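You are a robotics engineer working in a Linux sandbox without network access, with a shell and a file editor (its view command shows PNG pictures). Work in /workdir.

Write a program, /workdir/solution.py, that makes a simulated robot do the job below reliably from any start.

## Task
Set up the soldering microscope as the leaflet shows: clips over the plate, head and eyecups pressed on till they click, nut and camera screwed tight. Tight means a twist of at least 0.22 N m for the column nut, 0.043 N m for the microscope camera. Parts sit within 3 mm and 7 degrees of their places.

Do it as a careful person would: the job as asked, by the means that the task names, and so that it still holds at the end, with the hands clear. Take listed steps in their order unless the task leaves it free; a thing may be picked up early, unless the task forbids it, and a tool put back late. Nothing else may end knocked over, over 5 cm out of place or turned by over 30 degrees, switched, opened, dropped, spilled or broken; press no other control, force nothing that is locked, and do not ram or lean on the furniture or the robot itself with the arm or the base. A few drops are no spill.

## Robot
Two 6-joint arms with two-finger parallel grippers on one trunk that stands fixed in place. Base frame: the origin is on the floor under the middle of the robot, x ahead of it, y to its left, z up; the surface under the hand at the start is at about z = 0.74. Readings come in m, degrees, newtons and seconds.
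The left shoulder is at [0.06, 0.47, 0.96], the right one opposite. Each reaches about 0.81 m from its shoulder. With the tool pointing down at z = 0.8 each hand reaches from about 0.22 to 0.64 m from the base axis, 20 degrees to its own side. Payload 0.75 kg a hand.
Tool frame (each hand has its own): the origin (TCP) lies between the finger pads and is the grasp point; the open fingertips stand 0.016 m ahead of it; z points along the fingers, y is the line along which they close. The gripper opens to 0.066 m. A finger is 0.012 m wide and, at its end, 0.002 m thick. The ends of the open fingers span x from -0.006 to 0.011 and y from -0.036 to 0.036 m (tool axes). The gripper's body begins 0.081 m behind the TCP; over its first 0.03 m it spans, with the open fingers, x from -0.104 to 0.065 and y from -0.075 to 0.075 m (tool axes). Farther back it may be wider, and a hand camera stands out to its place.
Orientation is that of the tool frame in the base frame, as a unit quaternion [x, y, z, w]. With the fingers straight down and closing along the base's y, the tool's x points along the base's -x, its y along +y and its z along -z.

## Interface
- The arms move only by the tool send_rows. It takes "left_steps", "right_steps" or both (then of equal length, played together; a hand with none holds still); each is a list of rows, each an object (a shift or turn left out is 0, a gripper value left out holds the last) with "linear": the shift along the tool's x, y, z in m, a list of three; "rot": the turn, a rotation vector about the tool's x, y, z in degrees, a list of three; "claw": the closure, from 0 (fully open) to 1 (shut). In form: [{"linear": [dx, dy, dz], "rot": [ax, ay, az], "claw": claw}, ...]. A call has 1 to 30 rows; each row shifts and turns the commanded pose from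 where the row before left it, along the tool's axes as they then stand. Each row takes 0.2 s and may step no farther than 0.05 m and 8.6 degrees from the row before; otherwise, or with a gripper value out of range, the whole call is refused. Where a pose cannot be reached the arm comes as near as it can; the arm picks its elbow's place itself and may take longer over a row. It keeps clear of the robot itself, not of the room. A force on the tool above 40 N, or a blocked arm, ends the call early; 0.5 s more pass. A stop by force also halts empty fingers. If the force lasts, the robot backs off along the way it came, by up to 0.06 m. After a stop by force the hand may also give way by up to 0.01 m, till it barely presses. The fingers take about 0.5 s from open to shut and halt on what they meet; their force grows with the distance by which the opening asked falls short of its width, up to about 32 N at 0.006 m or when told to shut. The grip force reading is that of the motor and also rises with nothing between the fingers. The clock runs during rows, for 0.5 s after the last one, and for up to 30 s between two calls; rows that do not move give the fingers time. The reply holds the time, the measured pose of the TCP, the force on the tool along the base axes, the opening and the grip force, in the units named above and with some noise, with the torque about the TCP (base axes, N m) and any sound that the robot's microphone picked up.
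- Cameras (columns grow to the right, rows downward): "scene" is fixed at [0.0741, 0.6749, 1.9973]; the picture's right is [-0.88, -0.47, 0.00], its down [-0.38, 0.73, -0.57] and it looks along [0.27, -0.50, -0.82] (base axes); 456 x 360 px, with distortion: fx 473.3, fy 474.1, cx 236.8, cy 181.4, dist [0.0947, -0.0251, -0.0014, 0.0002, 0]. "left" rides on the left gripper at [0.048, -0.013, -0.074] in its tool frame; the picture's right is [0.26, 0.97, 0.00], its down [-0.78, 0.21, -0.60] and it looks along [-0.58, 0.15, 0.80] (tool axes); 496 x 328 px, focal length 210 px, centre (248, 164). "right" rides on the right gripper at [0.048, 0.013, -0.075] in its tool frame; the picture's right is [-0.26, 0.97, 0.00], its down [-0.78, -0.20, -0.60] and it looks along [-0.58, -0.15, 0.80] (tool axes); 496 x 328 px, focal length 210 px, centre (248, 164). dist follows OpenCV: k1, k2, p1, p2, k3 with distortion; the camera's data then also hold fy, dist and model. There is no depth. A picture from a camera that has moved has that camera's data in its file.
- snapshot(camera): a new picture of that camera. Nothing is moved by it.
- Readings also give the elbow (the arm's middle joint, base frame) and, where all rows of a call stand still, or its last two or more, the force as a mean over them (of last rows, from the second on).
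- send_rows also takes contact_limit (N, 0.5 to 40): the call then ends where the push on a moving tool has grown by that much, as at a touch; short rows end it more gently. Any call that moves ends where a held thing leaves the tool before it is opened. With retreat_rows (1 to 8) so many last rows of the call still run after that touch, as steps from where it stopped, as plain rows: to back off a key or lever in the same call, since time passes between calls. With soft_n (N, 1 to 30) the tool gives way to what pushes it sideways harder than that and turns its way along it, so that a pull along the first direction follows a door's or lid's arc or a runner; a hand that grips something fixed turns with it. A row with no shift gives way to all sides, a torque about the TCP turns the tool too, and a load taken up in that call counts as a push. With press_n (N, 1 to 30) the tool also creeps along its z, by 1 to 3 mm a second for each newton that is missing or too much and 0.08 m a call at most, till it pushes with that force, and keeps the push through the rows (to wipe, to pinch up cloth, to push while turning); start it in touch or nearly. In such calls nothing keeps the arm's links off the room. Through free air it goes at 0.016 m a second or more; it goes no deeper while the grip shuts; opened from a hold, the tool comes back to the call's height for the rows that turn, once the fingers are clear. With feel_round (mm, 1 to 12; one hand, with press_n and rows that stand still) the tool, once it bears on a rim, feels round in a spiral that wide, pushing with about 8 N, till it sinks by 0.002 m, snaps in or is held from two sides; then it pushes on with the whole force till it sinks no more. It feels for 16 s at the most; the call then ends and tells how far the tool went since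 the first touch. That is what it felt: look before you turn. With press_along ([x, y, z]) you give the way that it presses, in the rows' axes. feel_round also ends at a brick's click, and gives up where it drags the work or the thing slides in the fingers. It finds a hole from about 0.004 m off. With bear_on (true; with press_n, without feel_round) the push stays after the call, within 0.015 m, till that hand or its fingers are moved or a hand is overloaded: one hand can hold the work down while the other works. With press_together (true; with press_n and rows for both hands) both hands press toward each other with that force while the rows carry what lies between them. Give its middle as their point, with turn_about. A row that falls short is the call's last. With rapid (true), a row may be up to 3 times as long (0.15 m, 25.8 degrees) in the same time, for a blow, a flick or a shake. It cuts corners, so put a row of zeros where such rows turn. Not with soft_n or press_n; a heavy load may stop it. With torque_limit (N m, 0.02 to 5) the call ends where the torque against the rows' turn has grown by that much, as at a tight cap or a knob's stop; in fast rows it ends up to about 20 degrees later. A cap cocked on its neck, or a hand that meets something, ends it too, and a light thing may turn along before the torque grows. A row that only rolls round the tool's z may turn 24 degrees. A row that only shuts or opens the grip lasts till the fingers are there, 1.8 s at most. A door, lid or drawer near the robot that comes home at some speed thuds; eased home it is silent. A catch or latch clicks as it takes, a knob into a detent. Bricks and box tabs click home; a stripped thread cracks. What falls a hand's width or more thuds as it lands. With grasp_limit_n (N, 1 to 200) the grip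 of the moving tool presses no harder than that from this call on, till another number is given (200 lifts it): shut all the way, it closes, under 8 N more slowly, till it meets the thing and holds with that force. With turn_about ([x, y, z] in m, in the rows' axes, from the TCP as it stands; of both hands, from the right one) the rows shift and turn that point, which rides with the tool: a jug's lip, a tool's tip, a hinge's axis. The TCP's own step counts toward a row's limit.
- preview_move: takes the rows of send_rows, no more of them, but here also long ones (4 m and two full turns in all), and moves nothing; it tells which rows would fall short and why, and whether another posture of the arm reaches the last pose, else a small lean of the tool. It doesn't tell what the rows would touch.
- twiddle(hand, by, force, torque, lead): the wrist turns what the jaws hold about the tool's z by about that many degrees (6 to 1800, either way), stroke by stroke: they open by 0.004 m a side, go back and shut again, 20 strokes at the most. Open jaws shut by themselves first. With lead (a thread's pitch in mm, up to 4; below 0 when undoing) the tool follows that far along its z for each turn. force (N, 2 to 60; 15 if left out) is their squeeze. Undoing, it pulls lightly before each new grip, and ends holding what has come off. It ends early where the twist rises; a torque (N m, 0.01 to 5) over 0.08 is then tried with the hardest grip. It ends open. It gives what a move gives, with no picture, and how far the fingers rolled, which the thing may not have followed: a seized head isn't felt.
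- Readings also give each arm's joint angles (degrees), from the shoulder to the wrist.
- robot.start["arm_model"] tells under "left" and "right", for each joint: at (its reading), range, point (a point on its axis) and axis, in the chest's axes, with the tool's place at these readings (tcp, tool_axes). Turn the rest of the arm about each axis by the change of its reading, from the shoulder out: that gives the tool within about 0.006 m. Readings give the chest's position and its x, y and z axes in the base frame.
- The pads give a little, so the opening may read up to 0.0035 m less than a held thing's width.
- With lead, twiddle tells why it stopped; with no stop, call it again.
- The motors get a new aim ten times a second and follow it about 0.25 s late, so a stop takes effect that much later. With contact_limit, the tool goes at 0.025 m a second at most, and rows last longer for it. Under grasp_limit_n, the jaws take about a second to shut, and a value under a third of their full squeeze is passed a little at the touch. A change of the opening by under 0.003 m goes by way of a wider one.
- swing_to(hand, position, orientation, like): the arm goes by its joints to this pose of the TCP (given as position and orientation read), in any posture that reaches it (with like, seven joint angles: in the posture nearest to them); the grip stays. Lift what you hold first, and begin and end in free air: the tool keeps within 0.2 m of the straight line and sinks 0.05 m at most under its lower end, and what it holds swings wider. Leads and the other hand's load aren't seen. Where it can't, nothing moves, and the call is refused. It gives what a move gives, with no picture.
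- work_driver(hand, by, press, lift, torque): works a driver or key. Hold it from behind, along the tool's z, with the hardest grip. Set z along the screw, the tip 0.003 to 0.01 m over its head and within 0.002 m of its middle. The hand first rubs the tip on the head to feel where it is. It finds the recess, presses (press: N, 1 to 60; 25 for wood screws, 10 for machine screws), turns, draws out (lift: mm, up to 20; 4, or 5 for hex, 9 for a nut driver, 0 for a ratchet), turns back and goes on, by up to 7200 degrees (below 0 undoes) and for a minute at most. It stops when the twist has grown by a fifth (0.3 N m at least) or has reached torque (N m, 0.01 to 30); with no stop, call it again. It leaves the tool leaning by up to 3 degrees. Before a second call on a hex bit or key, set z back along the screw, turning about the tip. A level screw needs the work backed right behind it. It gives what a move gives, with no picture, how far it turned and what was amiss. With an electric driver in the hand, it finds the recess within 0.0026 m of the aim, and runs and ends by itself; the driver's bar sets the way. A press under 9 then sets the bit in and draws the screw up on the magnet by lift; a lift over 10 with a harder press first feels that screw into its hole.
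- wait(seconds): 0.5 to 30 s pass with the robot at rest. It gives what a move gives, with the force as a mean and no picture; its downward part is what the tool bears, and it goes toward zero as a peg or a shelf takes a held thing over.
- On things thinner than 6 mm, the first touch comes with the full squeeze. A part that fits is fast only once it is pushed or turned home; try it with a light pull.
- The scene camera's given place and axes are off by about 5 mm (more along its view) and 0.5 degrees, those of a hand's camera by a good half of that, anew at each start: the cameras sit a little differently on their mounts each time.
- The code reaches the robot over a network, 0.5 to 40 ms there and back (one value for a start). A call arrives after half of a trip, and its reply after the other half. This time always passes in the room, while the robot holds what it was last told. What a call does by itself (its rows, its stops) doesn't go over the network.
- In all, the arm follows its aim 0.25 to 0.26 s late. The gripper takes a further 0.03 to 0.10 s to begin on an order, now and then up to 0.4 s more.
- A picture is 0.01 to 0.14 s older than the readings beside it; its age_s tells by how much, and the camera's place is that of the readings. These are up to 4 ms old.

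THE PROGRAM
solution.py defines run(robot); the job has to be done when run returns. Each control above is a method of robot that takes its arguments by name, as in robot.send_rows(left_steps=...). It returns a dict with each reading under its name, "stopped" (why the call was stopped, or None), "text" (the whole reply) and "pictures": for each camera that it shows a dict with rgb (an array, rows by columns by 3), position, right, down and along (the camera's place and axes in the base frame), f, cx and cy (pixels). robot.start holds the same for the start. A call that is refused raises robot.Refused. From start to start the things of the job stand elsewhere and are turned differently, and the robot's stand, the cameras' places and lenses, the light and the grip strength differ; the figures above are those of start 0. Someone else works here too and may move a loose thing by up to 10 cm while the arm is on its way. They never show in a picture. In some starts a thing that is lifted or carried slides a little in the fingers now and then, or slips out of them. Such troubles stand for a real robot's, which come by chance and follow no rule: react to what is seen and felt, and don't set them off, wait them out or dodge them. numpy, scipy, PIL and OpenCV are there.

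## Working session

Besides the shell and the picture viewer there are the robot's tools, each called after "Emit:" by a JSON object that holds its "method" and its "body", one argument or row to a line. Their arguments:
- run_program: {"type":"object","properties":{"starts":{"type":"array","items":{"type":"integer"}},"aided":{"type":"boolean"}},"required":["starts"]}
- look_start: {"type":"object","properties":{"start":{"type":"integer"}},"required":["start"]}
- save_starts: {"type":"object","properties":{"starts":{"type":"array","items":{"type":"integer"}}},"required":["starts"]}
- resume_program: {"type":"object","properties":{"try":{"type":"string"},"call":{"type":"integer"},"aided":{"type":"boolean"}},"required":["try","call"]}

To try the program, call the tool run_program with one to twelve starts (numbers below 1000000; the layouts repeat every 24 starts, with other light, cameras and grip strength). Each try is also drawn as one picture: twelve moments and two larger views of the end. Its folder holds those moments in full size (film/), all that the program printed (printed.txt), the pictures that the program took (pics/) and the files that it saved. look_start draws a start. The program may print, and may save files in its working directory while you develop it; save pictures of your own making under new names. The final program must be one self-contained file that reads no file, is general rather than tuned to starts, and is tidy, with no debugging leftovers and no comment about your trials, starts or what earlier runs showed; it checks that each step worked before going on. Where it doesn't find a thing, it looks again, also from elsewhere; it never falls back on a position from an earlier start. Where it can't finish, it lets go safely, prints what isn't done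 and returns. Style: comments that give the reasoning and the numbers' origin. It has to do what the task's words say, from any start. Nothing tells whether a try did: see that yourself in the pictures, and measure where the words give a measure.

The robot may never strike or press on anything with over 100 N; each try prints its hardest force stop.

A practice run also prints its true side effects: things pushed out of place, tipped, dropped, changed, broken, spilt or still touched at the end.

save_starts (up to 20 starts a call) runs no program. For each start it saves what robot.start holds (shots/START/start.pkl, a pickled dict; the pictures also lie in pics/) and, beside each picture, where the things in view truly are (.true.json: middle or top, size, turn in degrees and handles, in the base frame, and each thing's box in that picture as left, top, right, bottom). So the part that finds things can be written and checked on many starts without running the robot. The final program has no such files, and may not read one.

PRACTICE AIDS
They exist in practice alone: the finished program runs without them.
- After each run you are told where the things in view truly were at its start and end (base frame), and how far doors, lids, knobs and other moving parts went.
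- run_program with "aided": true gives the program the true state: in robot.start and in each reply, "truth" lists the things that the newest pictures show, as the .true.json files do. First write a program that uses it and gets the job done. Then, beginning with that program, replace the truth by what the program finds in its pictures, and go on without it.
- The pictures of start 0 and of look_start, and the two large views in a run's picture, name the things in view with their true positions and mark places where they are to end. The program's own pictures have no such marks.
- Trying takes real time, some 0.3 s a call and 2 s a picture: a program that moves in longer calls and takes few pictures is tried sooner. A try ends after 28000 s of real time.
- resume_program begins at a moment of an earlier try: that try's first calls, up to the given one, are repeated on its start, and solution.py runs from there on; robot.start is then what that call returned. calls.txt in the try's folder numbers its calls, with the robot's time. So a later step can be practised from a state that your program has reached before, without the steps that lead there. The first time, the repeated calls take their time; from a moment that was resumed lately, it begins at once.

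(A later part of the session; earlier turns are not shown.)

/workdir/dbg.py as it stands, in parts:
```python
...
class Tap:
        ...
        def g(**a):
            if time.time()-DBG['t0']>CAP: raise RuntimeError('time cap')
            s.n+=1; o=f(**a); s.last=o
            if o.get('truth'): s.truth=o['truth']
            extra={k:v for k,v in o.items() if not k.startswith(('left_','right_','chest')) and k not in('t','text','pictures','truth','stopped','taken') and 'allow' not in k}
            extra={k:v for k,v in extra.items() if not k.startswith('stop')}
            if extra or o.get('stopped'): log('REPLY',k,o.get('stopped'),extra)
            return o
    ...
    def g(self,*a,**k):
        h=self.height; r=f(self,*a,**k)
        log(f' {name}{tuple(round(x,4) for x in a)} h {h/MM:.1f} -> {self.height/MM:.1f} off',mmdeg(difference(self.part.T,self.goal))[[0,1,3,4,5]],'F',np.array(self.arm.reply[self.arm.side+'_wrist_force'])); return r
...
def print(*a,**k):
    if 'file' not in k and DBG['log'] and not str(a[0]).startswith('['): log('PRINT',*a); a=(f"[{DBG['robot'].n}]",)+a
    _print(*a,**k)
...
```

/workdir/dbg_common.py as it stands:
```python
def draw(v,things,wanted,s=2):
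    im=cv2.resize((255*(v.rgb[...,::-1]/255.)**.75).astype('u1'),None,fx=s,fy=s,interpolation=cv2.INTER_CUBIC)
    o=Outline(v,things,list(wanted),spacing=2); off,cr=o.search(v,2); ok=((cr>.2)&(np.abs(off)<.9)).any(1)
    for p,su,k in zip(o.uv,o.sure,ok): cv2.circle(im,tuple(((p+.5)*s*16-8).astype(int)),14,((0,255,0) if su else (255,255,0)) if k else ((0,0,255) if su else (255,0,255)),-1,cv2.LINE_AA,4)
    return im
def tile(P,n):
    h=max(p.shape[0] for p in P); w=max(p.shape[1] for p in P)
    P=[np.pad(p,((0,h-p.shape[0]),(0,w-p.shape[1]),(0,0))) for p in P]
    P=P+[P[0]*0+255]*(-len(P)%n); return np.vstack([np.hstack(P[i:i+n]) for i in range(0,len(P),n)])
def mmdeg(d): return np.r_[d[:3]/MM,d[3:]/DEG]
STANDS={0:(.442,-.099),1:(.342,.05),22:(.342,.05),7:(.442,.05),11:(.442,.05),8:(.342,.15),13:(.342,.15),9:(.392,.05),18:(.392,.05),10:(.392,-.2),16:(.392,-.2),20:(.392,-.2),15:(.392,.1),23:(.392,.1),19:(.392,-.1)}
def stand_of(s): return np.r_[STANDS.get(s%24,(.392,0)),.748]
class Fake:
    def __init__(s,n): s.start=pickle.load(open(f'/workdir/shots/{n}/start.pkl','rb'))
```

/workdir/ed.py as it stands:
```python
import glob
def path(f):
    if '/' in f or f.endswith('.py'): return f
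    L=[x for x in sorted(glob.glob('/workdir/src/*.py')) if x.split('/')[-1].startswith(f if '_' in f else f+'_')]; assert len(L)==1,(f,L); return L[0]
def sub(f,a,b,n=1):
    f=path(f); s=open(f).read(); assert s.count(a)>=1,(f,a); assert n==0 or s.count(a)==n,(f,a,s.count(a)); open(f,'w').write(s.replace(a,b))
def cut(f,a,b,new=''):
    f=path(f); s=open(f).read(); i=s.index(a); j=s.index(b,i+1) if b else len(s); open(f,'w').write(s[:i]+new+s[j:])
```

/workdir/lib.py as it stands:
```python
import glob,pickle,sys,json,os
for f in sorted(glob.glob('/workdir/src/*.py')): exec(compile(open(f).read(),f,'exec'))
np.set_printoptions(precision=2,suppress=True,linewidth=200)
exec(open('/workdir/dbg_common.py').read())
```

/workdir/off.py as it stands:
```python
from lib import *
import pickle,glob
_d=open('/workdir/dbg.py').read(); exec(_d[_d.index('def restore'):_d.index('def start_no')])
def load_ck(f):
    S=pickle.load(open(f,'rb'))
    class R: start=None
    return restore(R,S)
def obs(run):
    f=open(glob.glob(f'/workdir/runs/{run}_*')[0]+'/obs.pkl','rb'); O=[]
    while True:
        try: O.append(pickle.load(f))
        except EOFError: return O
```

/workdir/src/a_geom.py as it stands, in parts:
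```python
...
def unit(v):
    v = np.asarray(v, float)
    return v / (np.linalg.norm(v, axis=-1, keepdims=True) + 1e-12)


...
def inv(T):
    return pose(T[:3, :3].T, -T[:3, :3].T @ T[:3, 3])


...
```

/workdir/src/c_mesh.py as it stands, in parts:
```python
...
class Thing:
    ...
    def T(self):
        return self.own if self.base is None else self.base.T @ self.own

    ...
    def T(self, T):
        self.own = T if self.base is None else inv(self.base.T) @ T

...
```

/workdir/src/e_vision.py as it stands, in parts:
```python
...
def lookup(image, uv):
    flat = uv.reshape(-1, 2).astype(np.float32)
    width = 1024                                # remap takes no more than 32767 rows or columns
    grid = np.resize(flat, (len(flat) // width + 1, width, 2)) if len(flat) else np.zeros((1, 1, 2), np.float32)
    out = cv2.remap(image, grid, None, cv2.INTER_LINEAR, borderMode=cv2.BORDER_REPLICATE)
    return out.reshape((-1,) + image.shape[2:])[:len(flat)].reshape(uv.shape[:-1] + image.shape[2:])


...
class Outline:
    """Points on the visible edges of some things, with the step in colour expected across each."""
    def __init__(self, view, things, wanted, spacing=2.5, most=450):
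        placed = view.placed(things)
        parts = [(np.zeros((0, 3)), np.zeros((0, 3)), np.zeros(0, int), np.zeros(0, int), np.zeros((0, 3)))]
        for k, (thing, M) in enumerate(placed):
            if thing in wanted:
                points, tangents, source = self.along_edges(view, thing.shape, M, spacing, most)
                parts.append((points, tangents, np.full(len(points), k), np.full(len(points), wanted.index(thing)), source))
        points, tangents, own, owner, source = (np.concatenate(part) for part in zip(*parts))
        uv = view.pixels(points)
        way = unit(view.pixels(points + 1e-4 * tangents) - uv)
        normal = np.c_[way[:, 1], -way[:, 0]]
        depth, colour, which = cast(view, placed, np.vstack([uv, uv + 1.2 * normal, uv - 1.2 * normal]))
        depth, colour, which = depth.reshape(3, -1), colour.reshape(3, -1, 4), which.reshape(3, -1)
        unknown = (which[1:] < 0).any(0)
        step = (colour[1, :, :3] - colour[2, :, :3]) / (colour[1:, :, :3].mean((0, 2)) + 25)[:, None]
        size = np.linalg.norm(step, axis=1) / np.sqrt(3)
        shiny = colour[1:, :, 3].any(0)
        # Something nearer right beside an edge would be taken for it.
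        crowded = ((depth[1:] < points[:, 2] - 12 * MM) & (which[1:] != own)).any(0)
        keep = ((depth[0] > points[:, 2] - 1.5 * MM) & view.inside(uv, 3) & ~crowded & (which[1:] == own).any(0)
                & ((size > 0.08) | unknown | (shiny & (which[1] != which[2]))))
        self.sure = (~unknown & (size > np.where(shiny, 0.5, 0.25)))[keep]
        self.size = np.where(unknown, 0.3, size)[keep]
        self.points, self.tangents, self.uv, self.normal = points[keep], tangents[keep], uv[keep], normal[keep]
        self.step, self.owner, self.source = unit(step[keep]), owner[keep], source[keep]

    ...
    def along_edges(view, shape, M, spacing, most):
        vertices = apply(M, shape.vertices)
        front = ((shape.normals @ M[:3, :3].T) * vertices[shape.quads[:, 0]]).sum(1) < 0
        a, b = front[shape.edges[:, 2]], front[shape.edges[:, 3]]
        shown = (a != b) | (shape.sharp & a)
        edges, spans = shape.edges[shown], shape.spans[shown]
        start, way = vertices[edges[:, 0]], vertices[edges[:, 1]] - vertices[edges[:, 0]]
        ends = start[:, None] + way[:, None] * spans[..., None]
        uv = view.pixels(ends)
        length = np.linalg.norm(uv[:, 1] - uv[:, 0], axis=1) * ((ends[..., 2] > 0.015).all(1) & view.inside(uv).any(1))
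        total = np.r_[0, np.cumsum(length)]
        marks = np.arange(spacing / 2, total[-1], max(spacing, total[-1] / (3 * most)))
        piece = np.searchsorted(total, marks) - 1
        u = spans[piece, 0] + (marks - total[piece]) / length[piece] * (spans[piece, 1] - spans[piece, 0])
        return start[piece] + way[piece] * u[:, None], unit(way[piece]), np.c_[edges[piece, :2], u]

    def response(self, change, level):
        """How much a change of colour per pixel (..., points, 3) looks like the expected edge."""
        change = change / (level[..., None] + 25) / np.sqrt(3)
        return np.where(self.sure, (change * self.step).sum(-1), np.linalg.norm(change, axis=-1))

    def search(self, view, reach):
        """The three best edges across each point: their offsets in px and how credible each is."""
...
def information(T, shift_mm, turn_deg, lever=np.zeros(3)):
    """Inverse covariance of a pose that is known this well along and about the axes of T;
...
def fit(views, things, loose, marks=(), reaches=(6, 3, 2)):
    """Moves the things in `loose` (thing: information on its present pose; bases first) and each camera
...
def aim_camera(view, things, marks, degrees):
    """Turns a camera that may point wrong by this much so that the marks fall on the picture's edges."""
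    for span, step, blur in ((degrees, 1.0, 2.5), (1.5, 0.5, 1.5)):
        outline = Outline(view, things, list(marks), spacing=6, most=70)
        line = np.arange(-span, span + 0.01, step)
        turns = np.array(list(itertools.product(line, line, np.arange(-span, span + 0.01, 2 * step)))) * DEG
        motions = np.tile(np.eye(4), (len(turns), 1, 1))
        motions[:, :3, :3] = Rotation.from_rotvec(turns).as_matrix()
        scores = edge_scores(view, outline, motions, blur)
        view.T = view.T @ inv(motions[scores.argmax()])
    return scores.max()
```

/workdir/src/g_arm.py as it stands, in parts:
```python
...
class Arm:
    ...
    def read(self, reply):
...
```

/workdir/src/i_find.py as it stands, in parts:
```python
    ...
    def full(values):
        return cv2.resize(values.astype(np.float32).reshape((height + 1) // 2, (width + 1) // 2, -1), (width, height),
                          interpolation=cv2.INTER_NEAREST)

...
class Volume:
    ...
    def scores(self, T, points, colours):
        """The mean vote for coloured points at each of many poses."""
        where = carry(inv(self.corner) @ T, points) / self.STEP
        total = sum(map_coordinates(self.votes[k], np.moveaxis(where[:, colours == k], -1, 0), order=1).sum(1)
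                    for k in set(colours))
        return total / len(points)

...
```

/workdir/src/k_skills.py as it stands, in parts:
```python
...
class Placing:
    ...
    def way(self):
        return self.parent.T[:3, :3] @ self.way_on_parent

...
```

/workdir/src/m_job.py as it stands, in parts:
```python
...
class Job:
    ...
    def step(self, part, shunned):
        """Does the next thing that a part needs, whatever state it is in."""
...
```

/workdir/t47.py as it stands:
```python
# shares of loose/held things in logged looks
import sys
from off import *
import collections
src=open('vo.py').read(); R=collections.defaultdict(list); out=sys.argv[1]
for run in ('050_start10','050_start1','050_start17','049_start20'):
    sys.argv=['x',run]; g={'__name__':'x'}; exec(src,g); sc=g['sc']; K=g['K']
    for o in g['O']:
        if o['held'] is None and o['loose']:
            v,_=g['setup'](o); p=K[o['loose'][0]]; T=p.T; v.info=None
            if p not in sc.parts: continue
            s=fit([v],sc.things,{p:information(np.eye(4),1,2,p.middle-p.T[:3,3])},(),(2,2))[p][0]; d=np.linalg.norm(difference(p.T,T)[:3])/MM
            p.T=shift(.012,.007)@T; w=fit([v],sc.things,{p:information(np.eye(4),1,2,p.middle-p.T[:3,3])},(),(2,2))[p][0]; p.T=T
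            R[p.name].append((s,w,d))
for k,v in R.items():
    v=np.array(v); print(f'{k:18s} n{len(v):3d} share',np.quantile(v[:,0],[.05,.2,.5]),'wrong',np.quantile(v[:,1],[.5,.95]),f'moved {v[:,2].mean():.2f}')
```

```bash
cd /workdir && cat > e.py <<'E'
from ed import *
sub('e_v','''        self.step, self.owner, self.source = unit(step[keep]), owner[keep], source[keep]''','''        # A shadow can reverse the step in brightness, but not that between two different hues.
        hues = unit(colour[1, :, :3] + 1) - unit(colour[2, :, :3] + 1)
        hues = np.where(np.linalg.norm(hues, axis=1, keepdims=True) > 0.25, hues, step)
        self.steps, self.owner = unit(np.array([step, hues])[:, keep]), owner[keep]''')
sub('e_v','''        return np.where(self.sure, (change * self.step).sum(-1), np.linalg.norm(change, axis=-1))''','''        return np.where(self.sure, np.maximum(*((change * step).sum(-1) for step in self.steps)), np.linalg.norm(change, axis=-1))''')
sub('e_v','''np.zeros(0, int), np.zeros(0, int), np.zeros((0, 3)))]''','''np.zeros(0, int), np.zeros(0, int))]''')
sub('e_v','''points, tangents, source = self.along_edges''','''points, tangents = self.along_edges''')
sub('e_v','''np.full(len(points), wanted.index(thing)), source))''','''np.full(len(points), wanted.index(thing))))''')
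sub('e_v','''points, tangents, own, owner, source = (''','''points, tangents, own, owner = (''')
sub('e_v','''unit(way[piece]), np.c_[edges[piece, :2], u]''','''unit(way[piece])''')
sub('e_v','''self.points, self.tangents, self.uv, self.normal = points[keep], tangents[keep], uv[keep], normal[keep]''','''self.points, self.uv, self.normal = points[keep], uv[keep], normal[keep]''')
sub('e_v','''        view.T = view.T @ inv(motions[scores.argmax()])
    return scores.max()
''','''        view.T = view.T @ inv(motions[scores.argmax()])
''')
E
python e.py; grep -n "tangents\|\.source\b\|\.step\b" src/*.py | grep -v "arm.source\|self.source, self.retried"; python t47.py a
```

```text
src/e_vision.py:118:                points, tangents = self.along_edges(view, thing.shape, M, spacing, most)
src/e_vision.py:119:                parts.append((points, tangents, np.full(len(points), k), np.full(len(points), wanted.index(thing))))
src/e_vision.py:120:        points, tangents, own, owner = (np.concatenate(part) for part in zip(*parts))
src/e_vision.py:122:        way = unit(view.pixels(points + 1e-4 * tangents) - uv)
src/m_job.py:131:                self.step(part, shunned)
stage plate        n 16 share [0.76 0.81 0.84] wrong [0.05 0.06] moved 0.29
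stage clip         n 54 share [0.58 0.69 0.79] wrong [0.21 0.44] moved 0.19
long spacer        n 22 share [0.08 0.79 0.91] wrong [0.06 0.13] moved 0.10
focus arm          n 17 share [0.68 0.73 0.77] wrong [0.08 0.11] moved 0.14
red collar         n 30 share [0.56 0.62 0.66] wrong [0.08 0.14] moved 0.56
column nut         n 66 share [0.64 0.76 0.82] wrong [0.09 0.13] moved 0.16
ring light         n  9 share [0.71 0.76 0.83] wrong [0.09 0.13] moved 0.12
zoom body          n 12 share [0.58 0.61 0.7 ] wrong [0.1  0.24] moved 0.22
microscope head    n 10 share [0.61 0.65 0.68] wrong [0.07 0.11] moved 0.06
eyepiece           n 20 share [0.74 0.77 0.82] wrong [0.11 0.23] moved 0.40
eyecup             n 38 share [0.27 0.46 0.57] wrong [0.07 0.14] moved 0.22
camera adapter     n  9 share [0.66 0.69 0.72] wrong [0.1  0.16] moved 0.28
microscope camera  n 37 share [0.8  0.83 0.85] wrong [0.1  0.47] moved 0.13
```

```bash
cd /workdir && cat > t48.py <<'E'
import sys
from off import *
src=open('vo.py').read(); sys.argv=['x','050_start10']; g={'__name__':'x'}; exec(src,g); sc=g['sc']; K=g['K']
for o in g['O']:
    if o['n'] in(829,851,872,908,929):
        v,_=g['setup'](o); p=K[o['loose'][0]]; v.info=None
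        print(o['n'],fit([v],sc.things,{p:information(np.eye(4),(2.5,2.5,.4),.7,p.middle-p.T[:3,3])},(),(7,4,2,2))[p])
        if o['n']==872:
            O=Outline(v,sc.things,[p]); off,cr=O.search(v,2)
            for k in range(0,len(off),8): print(O.uv[k],O.sure[k],f'{O.size[k]:.2f}',O.steps[1,k],off[k],cr[k],lookup(v.rgb,O.uv[k]+np.array([[-2],[2]])*O.normal[k]).ravel())
E
python t48.py
```

```text
829 (np.float64(0.5257119188591459), 164)
851 (np.float64(0.5179075998089614), 165)
872 (np.float64(0.4088911687042119), 154)
[253.42 115.94] True 0.58 [ 0.31 -0.71  0.64] [0.41 0.   0.  ] [0.01 0.   0.  ] [12 22 15  5  9  9]
[266.4  102.03] True 0.58 [ 0.31 -0.71  0.64] [0.06 1.82 0.  ] [0.11 0.03 0.  ] [33 60 40  3  8  9]
[230.32  99.29] True 0.58 [ 0.31 -0.71  0.64] [-1.66  0.    0.  ] [0.1 0.  0. ] [18 37 23  1  6  5]
[241.21 114.94] True 0.58 [ 0.31 -0.71  0.64] [0.52 0.   0.  ] [0.03 0.   0.  ] [10 21 14  3  6  7]
[261.71 126.44] True 0.37 [-0.31  0.71 -0.64] [0.28 0.   0.  ] [0.21 0.   0.  ] [43 61 68 49 89 62]
[274.27 111.43] True 0.37 [-0.31  0.71 -0.64] [0.96 0.   0.  ] [0.42 0.   0.  ] [44 62 73 43 80 53]
[274.67  91.83] True 0.37 [-0.31  0.71 -0.64] [-2.08 -0.14  0.  ] [0.51 0.25 0.  ] [35 49 55 45 81 55]
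[262.84  76.18] True 0.37 [-0.31  0.71 -0.64] [-1.36 -0.4   0.  ] [0.27 0.27 0.  ] [38 53 62 56 95 67]
[243.76  71.78] True 0.37 [-0.31  0.71 -0.64] [-0.36  0.    0.  ] [0.25 0.   0.  ] [35 51 58 53 95 66]
[226.5   80.98] True 0.37 [-0.31  0.71 -0.64] [-0.45 -1.79  0.  ] [0.21 0.11 0.  ] [31 45 51 50 90 61]
[219.12  99.13] True 0.37 [-0.31  0.71 -0.64] [-0.16  0.    0.  ] [0.27 0.   0.  ] [42 57 66 46 83 55]
[224.56 117.97] True 0.37 [-0.31  0.71 -0.64] [-0.3  0.   0. ] [0.29 0.   0.  ] [43 59 67 43 80 53]
[240.64 129.16] True 0.37 [-0.31  0.71 -0.64] [-1.18  0.    0.  ] [0.54 0.   0.  ] [49 64 74 43 80 53]
[258.02 119.84] True 0.29 [-0.36 -0.81 -0.47] [-0.17  0.    0.  ] [1.5 0.  0. ] [49 86 59 11 22 13]
[267.71 103.24] True 0.29 [-0.36 -0.81 -0.47] [-0.04  0.    0.  ] [1.5 0.  0. ] [44 79 53  1  8  6]
[259.89  85.66] True 0.37 [ 0.31 -0.71  0.64] [ 1.66 -1.64  0.  ] [0.15 0.05 0.  ] [52 91 61  2 11 10]
[241.05  82.2 ] True 0.37 [ 0.31 -0.71  0.64] [ 1.53 -1.53  0.  ] [0.12 0.07 0.  ] [55 97 67  8 17 19]
[227.95  96.19] True 0.29 [-0.36 -0.81 -0.47] [0.06 0.   0.  ] [1.5 0.  0. ] [47 84 56 12 24 16]
[231.85 115.03] True 0.29 [-0.36 -0.81 -0.47] [-0.17  0.    0.  ] [1.5 0.  0. ] [45 82 55 10 24 14]
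[249.44 122.68] True 0.29 [-0.36 -0.81 -0.47] [-0.12  0.    0.  ] [1.5 0.  0. ] [48 84 57 13 28 18]
908 (np.float64(0.27520611328869843), 156)
929 (np.float64(0.7283530174224985), 160)
```

```bash
cd /workdir && cat > e.py <<'E'
from ed import *
sub('e_v','''        hues = np.where(np.linalg.norm(hues, axis=1, keepdims=True) > 0.25, hues, step)
        self.steps, self.owner = unit(np.array([step, hues])[:, keep]), owner[keep]''','''        self.hue = (unit(hues) * (np.linalg.norm(hues, axis=1, keepdims=True) > 0.25))[keep]
        self.step, self.owner = unit(step[keep]), owner[keep]''')
sub('e_v','''        return np.where(self.sure, np.maximum(*((change * step).sum(-1) for step in self.steps)), np.linalg.norm(change, axis=-1))''','''        size = np.linalg.norm(change, axis=-1)
        by_hue = np.where(self.hue.any(1), np.minimum(size, 5 * (change * self.hue).sum(-1)), -1)
        return np.where(self.sure, np.maximum((change * self.step).sum(-1), by_hue), size)''')
E
python e.py; sed -i "s/if o\['n'\]==872/if 0/" t48.py; python t48.py; python t47.py a
```

```text
829 (np.float64(0.8567082215179115), 164)
851 (np.float64(0.8279950581430938), 164)
872 (np.float64(0.8966938314075387), 153)
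908 (np.float64(0.31180508187454453), 156)
929 (np.float64(0.8827248694579021), 159)
stage plate        n 16 share [0.82 0.85 0.89] wrong [0.07 0.09] moved 0.64
stage clip         n 54 share [0.58 0.69 0.79] wrong [0.21 0.44] moved 0.19
long spacer        n 22 share [0.08 0.79 0.91] wrong [0.06 0.13] moved 0.12
focus arm          n 17 share [0.68 0.73 0.76] wrong [0.08 0.11] moved 0.14
red collar         n 30 share [0.58 0.63 0.7 ] wrong [0.09 0.16] moved 0.71
column nut         n 66 share [0.64 0.77 0.84] wrong [0.09 0.13] moved 0.17
ring light         n  9 share [0.8  0.84 0.89] wrong [0.1  0.15] moved 0.17
zoom body          n 12 share [0.58 0.61 0.7 ] wrong [0.1  0.26] moved 0.29
microscope head    n 10 share [0.61 0.65 0.68] wrong [0.07 0.11] moved 0.06
eyepiece           n 20 share [0.74 0.77 0.82] wrong [0.11 0.23] moved 0.40
eyecup             n 38 share [0.31 0.73 0.8 ] wrong [0.08 0.18] moved 0.45
camera adapter     n  9 share [0.72 0.74 0.75] wrong [0.09 0.16] moved 0.29
microscope camera  n 37 share [0.79 0.82 0.84] wrong [0.12 0.52] moved 0.14
```

```bash
cd /workdir; ls; wc -l src/*; cat build.sh go.sh ed.py
```

```text
__pycache__
an.py
ba0.py
ba1.py
ba2.py
ba_state0.pkl
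ba_state1.pkl
ba_state2.pkl
ba_state3.pkl
build.sh
cams.pkl
chk_kin.py
crop.py
crops.py
dbg.py
dbg_common.py
dims.json
e.py
e1.py
e2.py
e3.py
e4.py
e5.py
e6.py
ed.py
geo.py
go.sh
lg.sh
lib.py
lib0.py
lib1.py
loadsv.py
off.py
old
pics
plot.py
rect.py
res.sh
rs.py
runs
shapes_t.py
shots
solution.py
src
start0
sv
t1.py
t10.py
t11.py
t12.py
t13.py
t14.py
t15.py
t16.py
t17.py
t18.py
t19.py
t2.py
t20.py
t21.py
t22.py
t23.py
t24.py
t25.py
t26.py
t27.py
t28.py
t29.py
t29b.py
t3.py
t30.py
t31.py
t32.py
t33.py
t34.py
t35.py
t36.py
t37.py
t38.py
t39.py
t4.py
t40.py
t41.py
t42.py
t43.py
t44.py
t45.py
t46.py
t47.py
t48.py
t5.py
t6.py
t7.py
t8.py
t9.py
tr.py
v
view.py
views.py
vo.py
x1.py
x2.py
x3.py
x4.py
x5.py
   110 src/a_geom.py
    89 src/b_kin.py
   166 src/c_mesh.py
    86 src/d_shapes.py
   119 src/da_kit.py
   282 src/e_vision.py
    70 src/f_scene.py
   395 src/g_arm.py
   169 src/h_survey.py
   278 src/i_find.py
   169 src/j_plan.py
   355 src/k_skills.py
   120 src/l_screw.py
   162 src/m_job.py
  2570 total
#!/bin/bash
# build.sh [extra files]: solution = src + extras
cat src/*.py > solution.py
for f in "$@"; do echo >> solution.py; cat $f >> solution.py; done
python -m py_compile solution.py && wc -l solution.py
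#!/bin/bash
# go.sh driver.py 'RESUME expr' 'STEPS expr'
./build.sh dbg_common.py dbg.py $1 && printf "\nRESUME=$2\nSTEPS=$3\n" >> solution.py
import glob
def path(f):
    if '/' in f or f.endswith('.py'): return f
    L=[x for x in sorted(glob.glob('/workdir/src/*.py')) if x.split('/')[-1].startswith(f if '_' in f else f+'_')]; assert len(L)==1,(f,L); return L[0]
def sub(f,a,b,n=1):
    f=path(f); s=open(f).read(); assert s.count(a)>=1,(f,a); assert n==0 or s.count(a)==n,(f,a,s.count(a)); open(f,'w').write(s.replace(a,b))
def cut(f,a,b,new=''):
    f=path(f); s=open(f).read(); i=s.index(a); j=s.index(b,i+1) if b else len(s); open(f,'w').write(s[:i]+new+s[j:])
```

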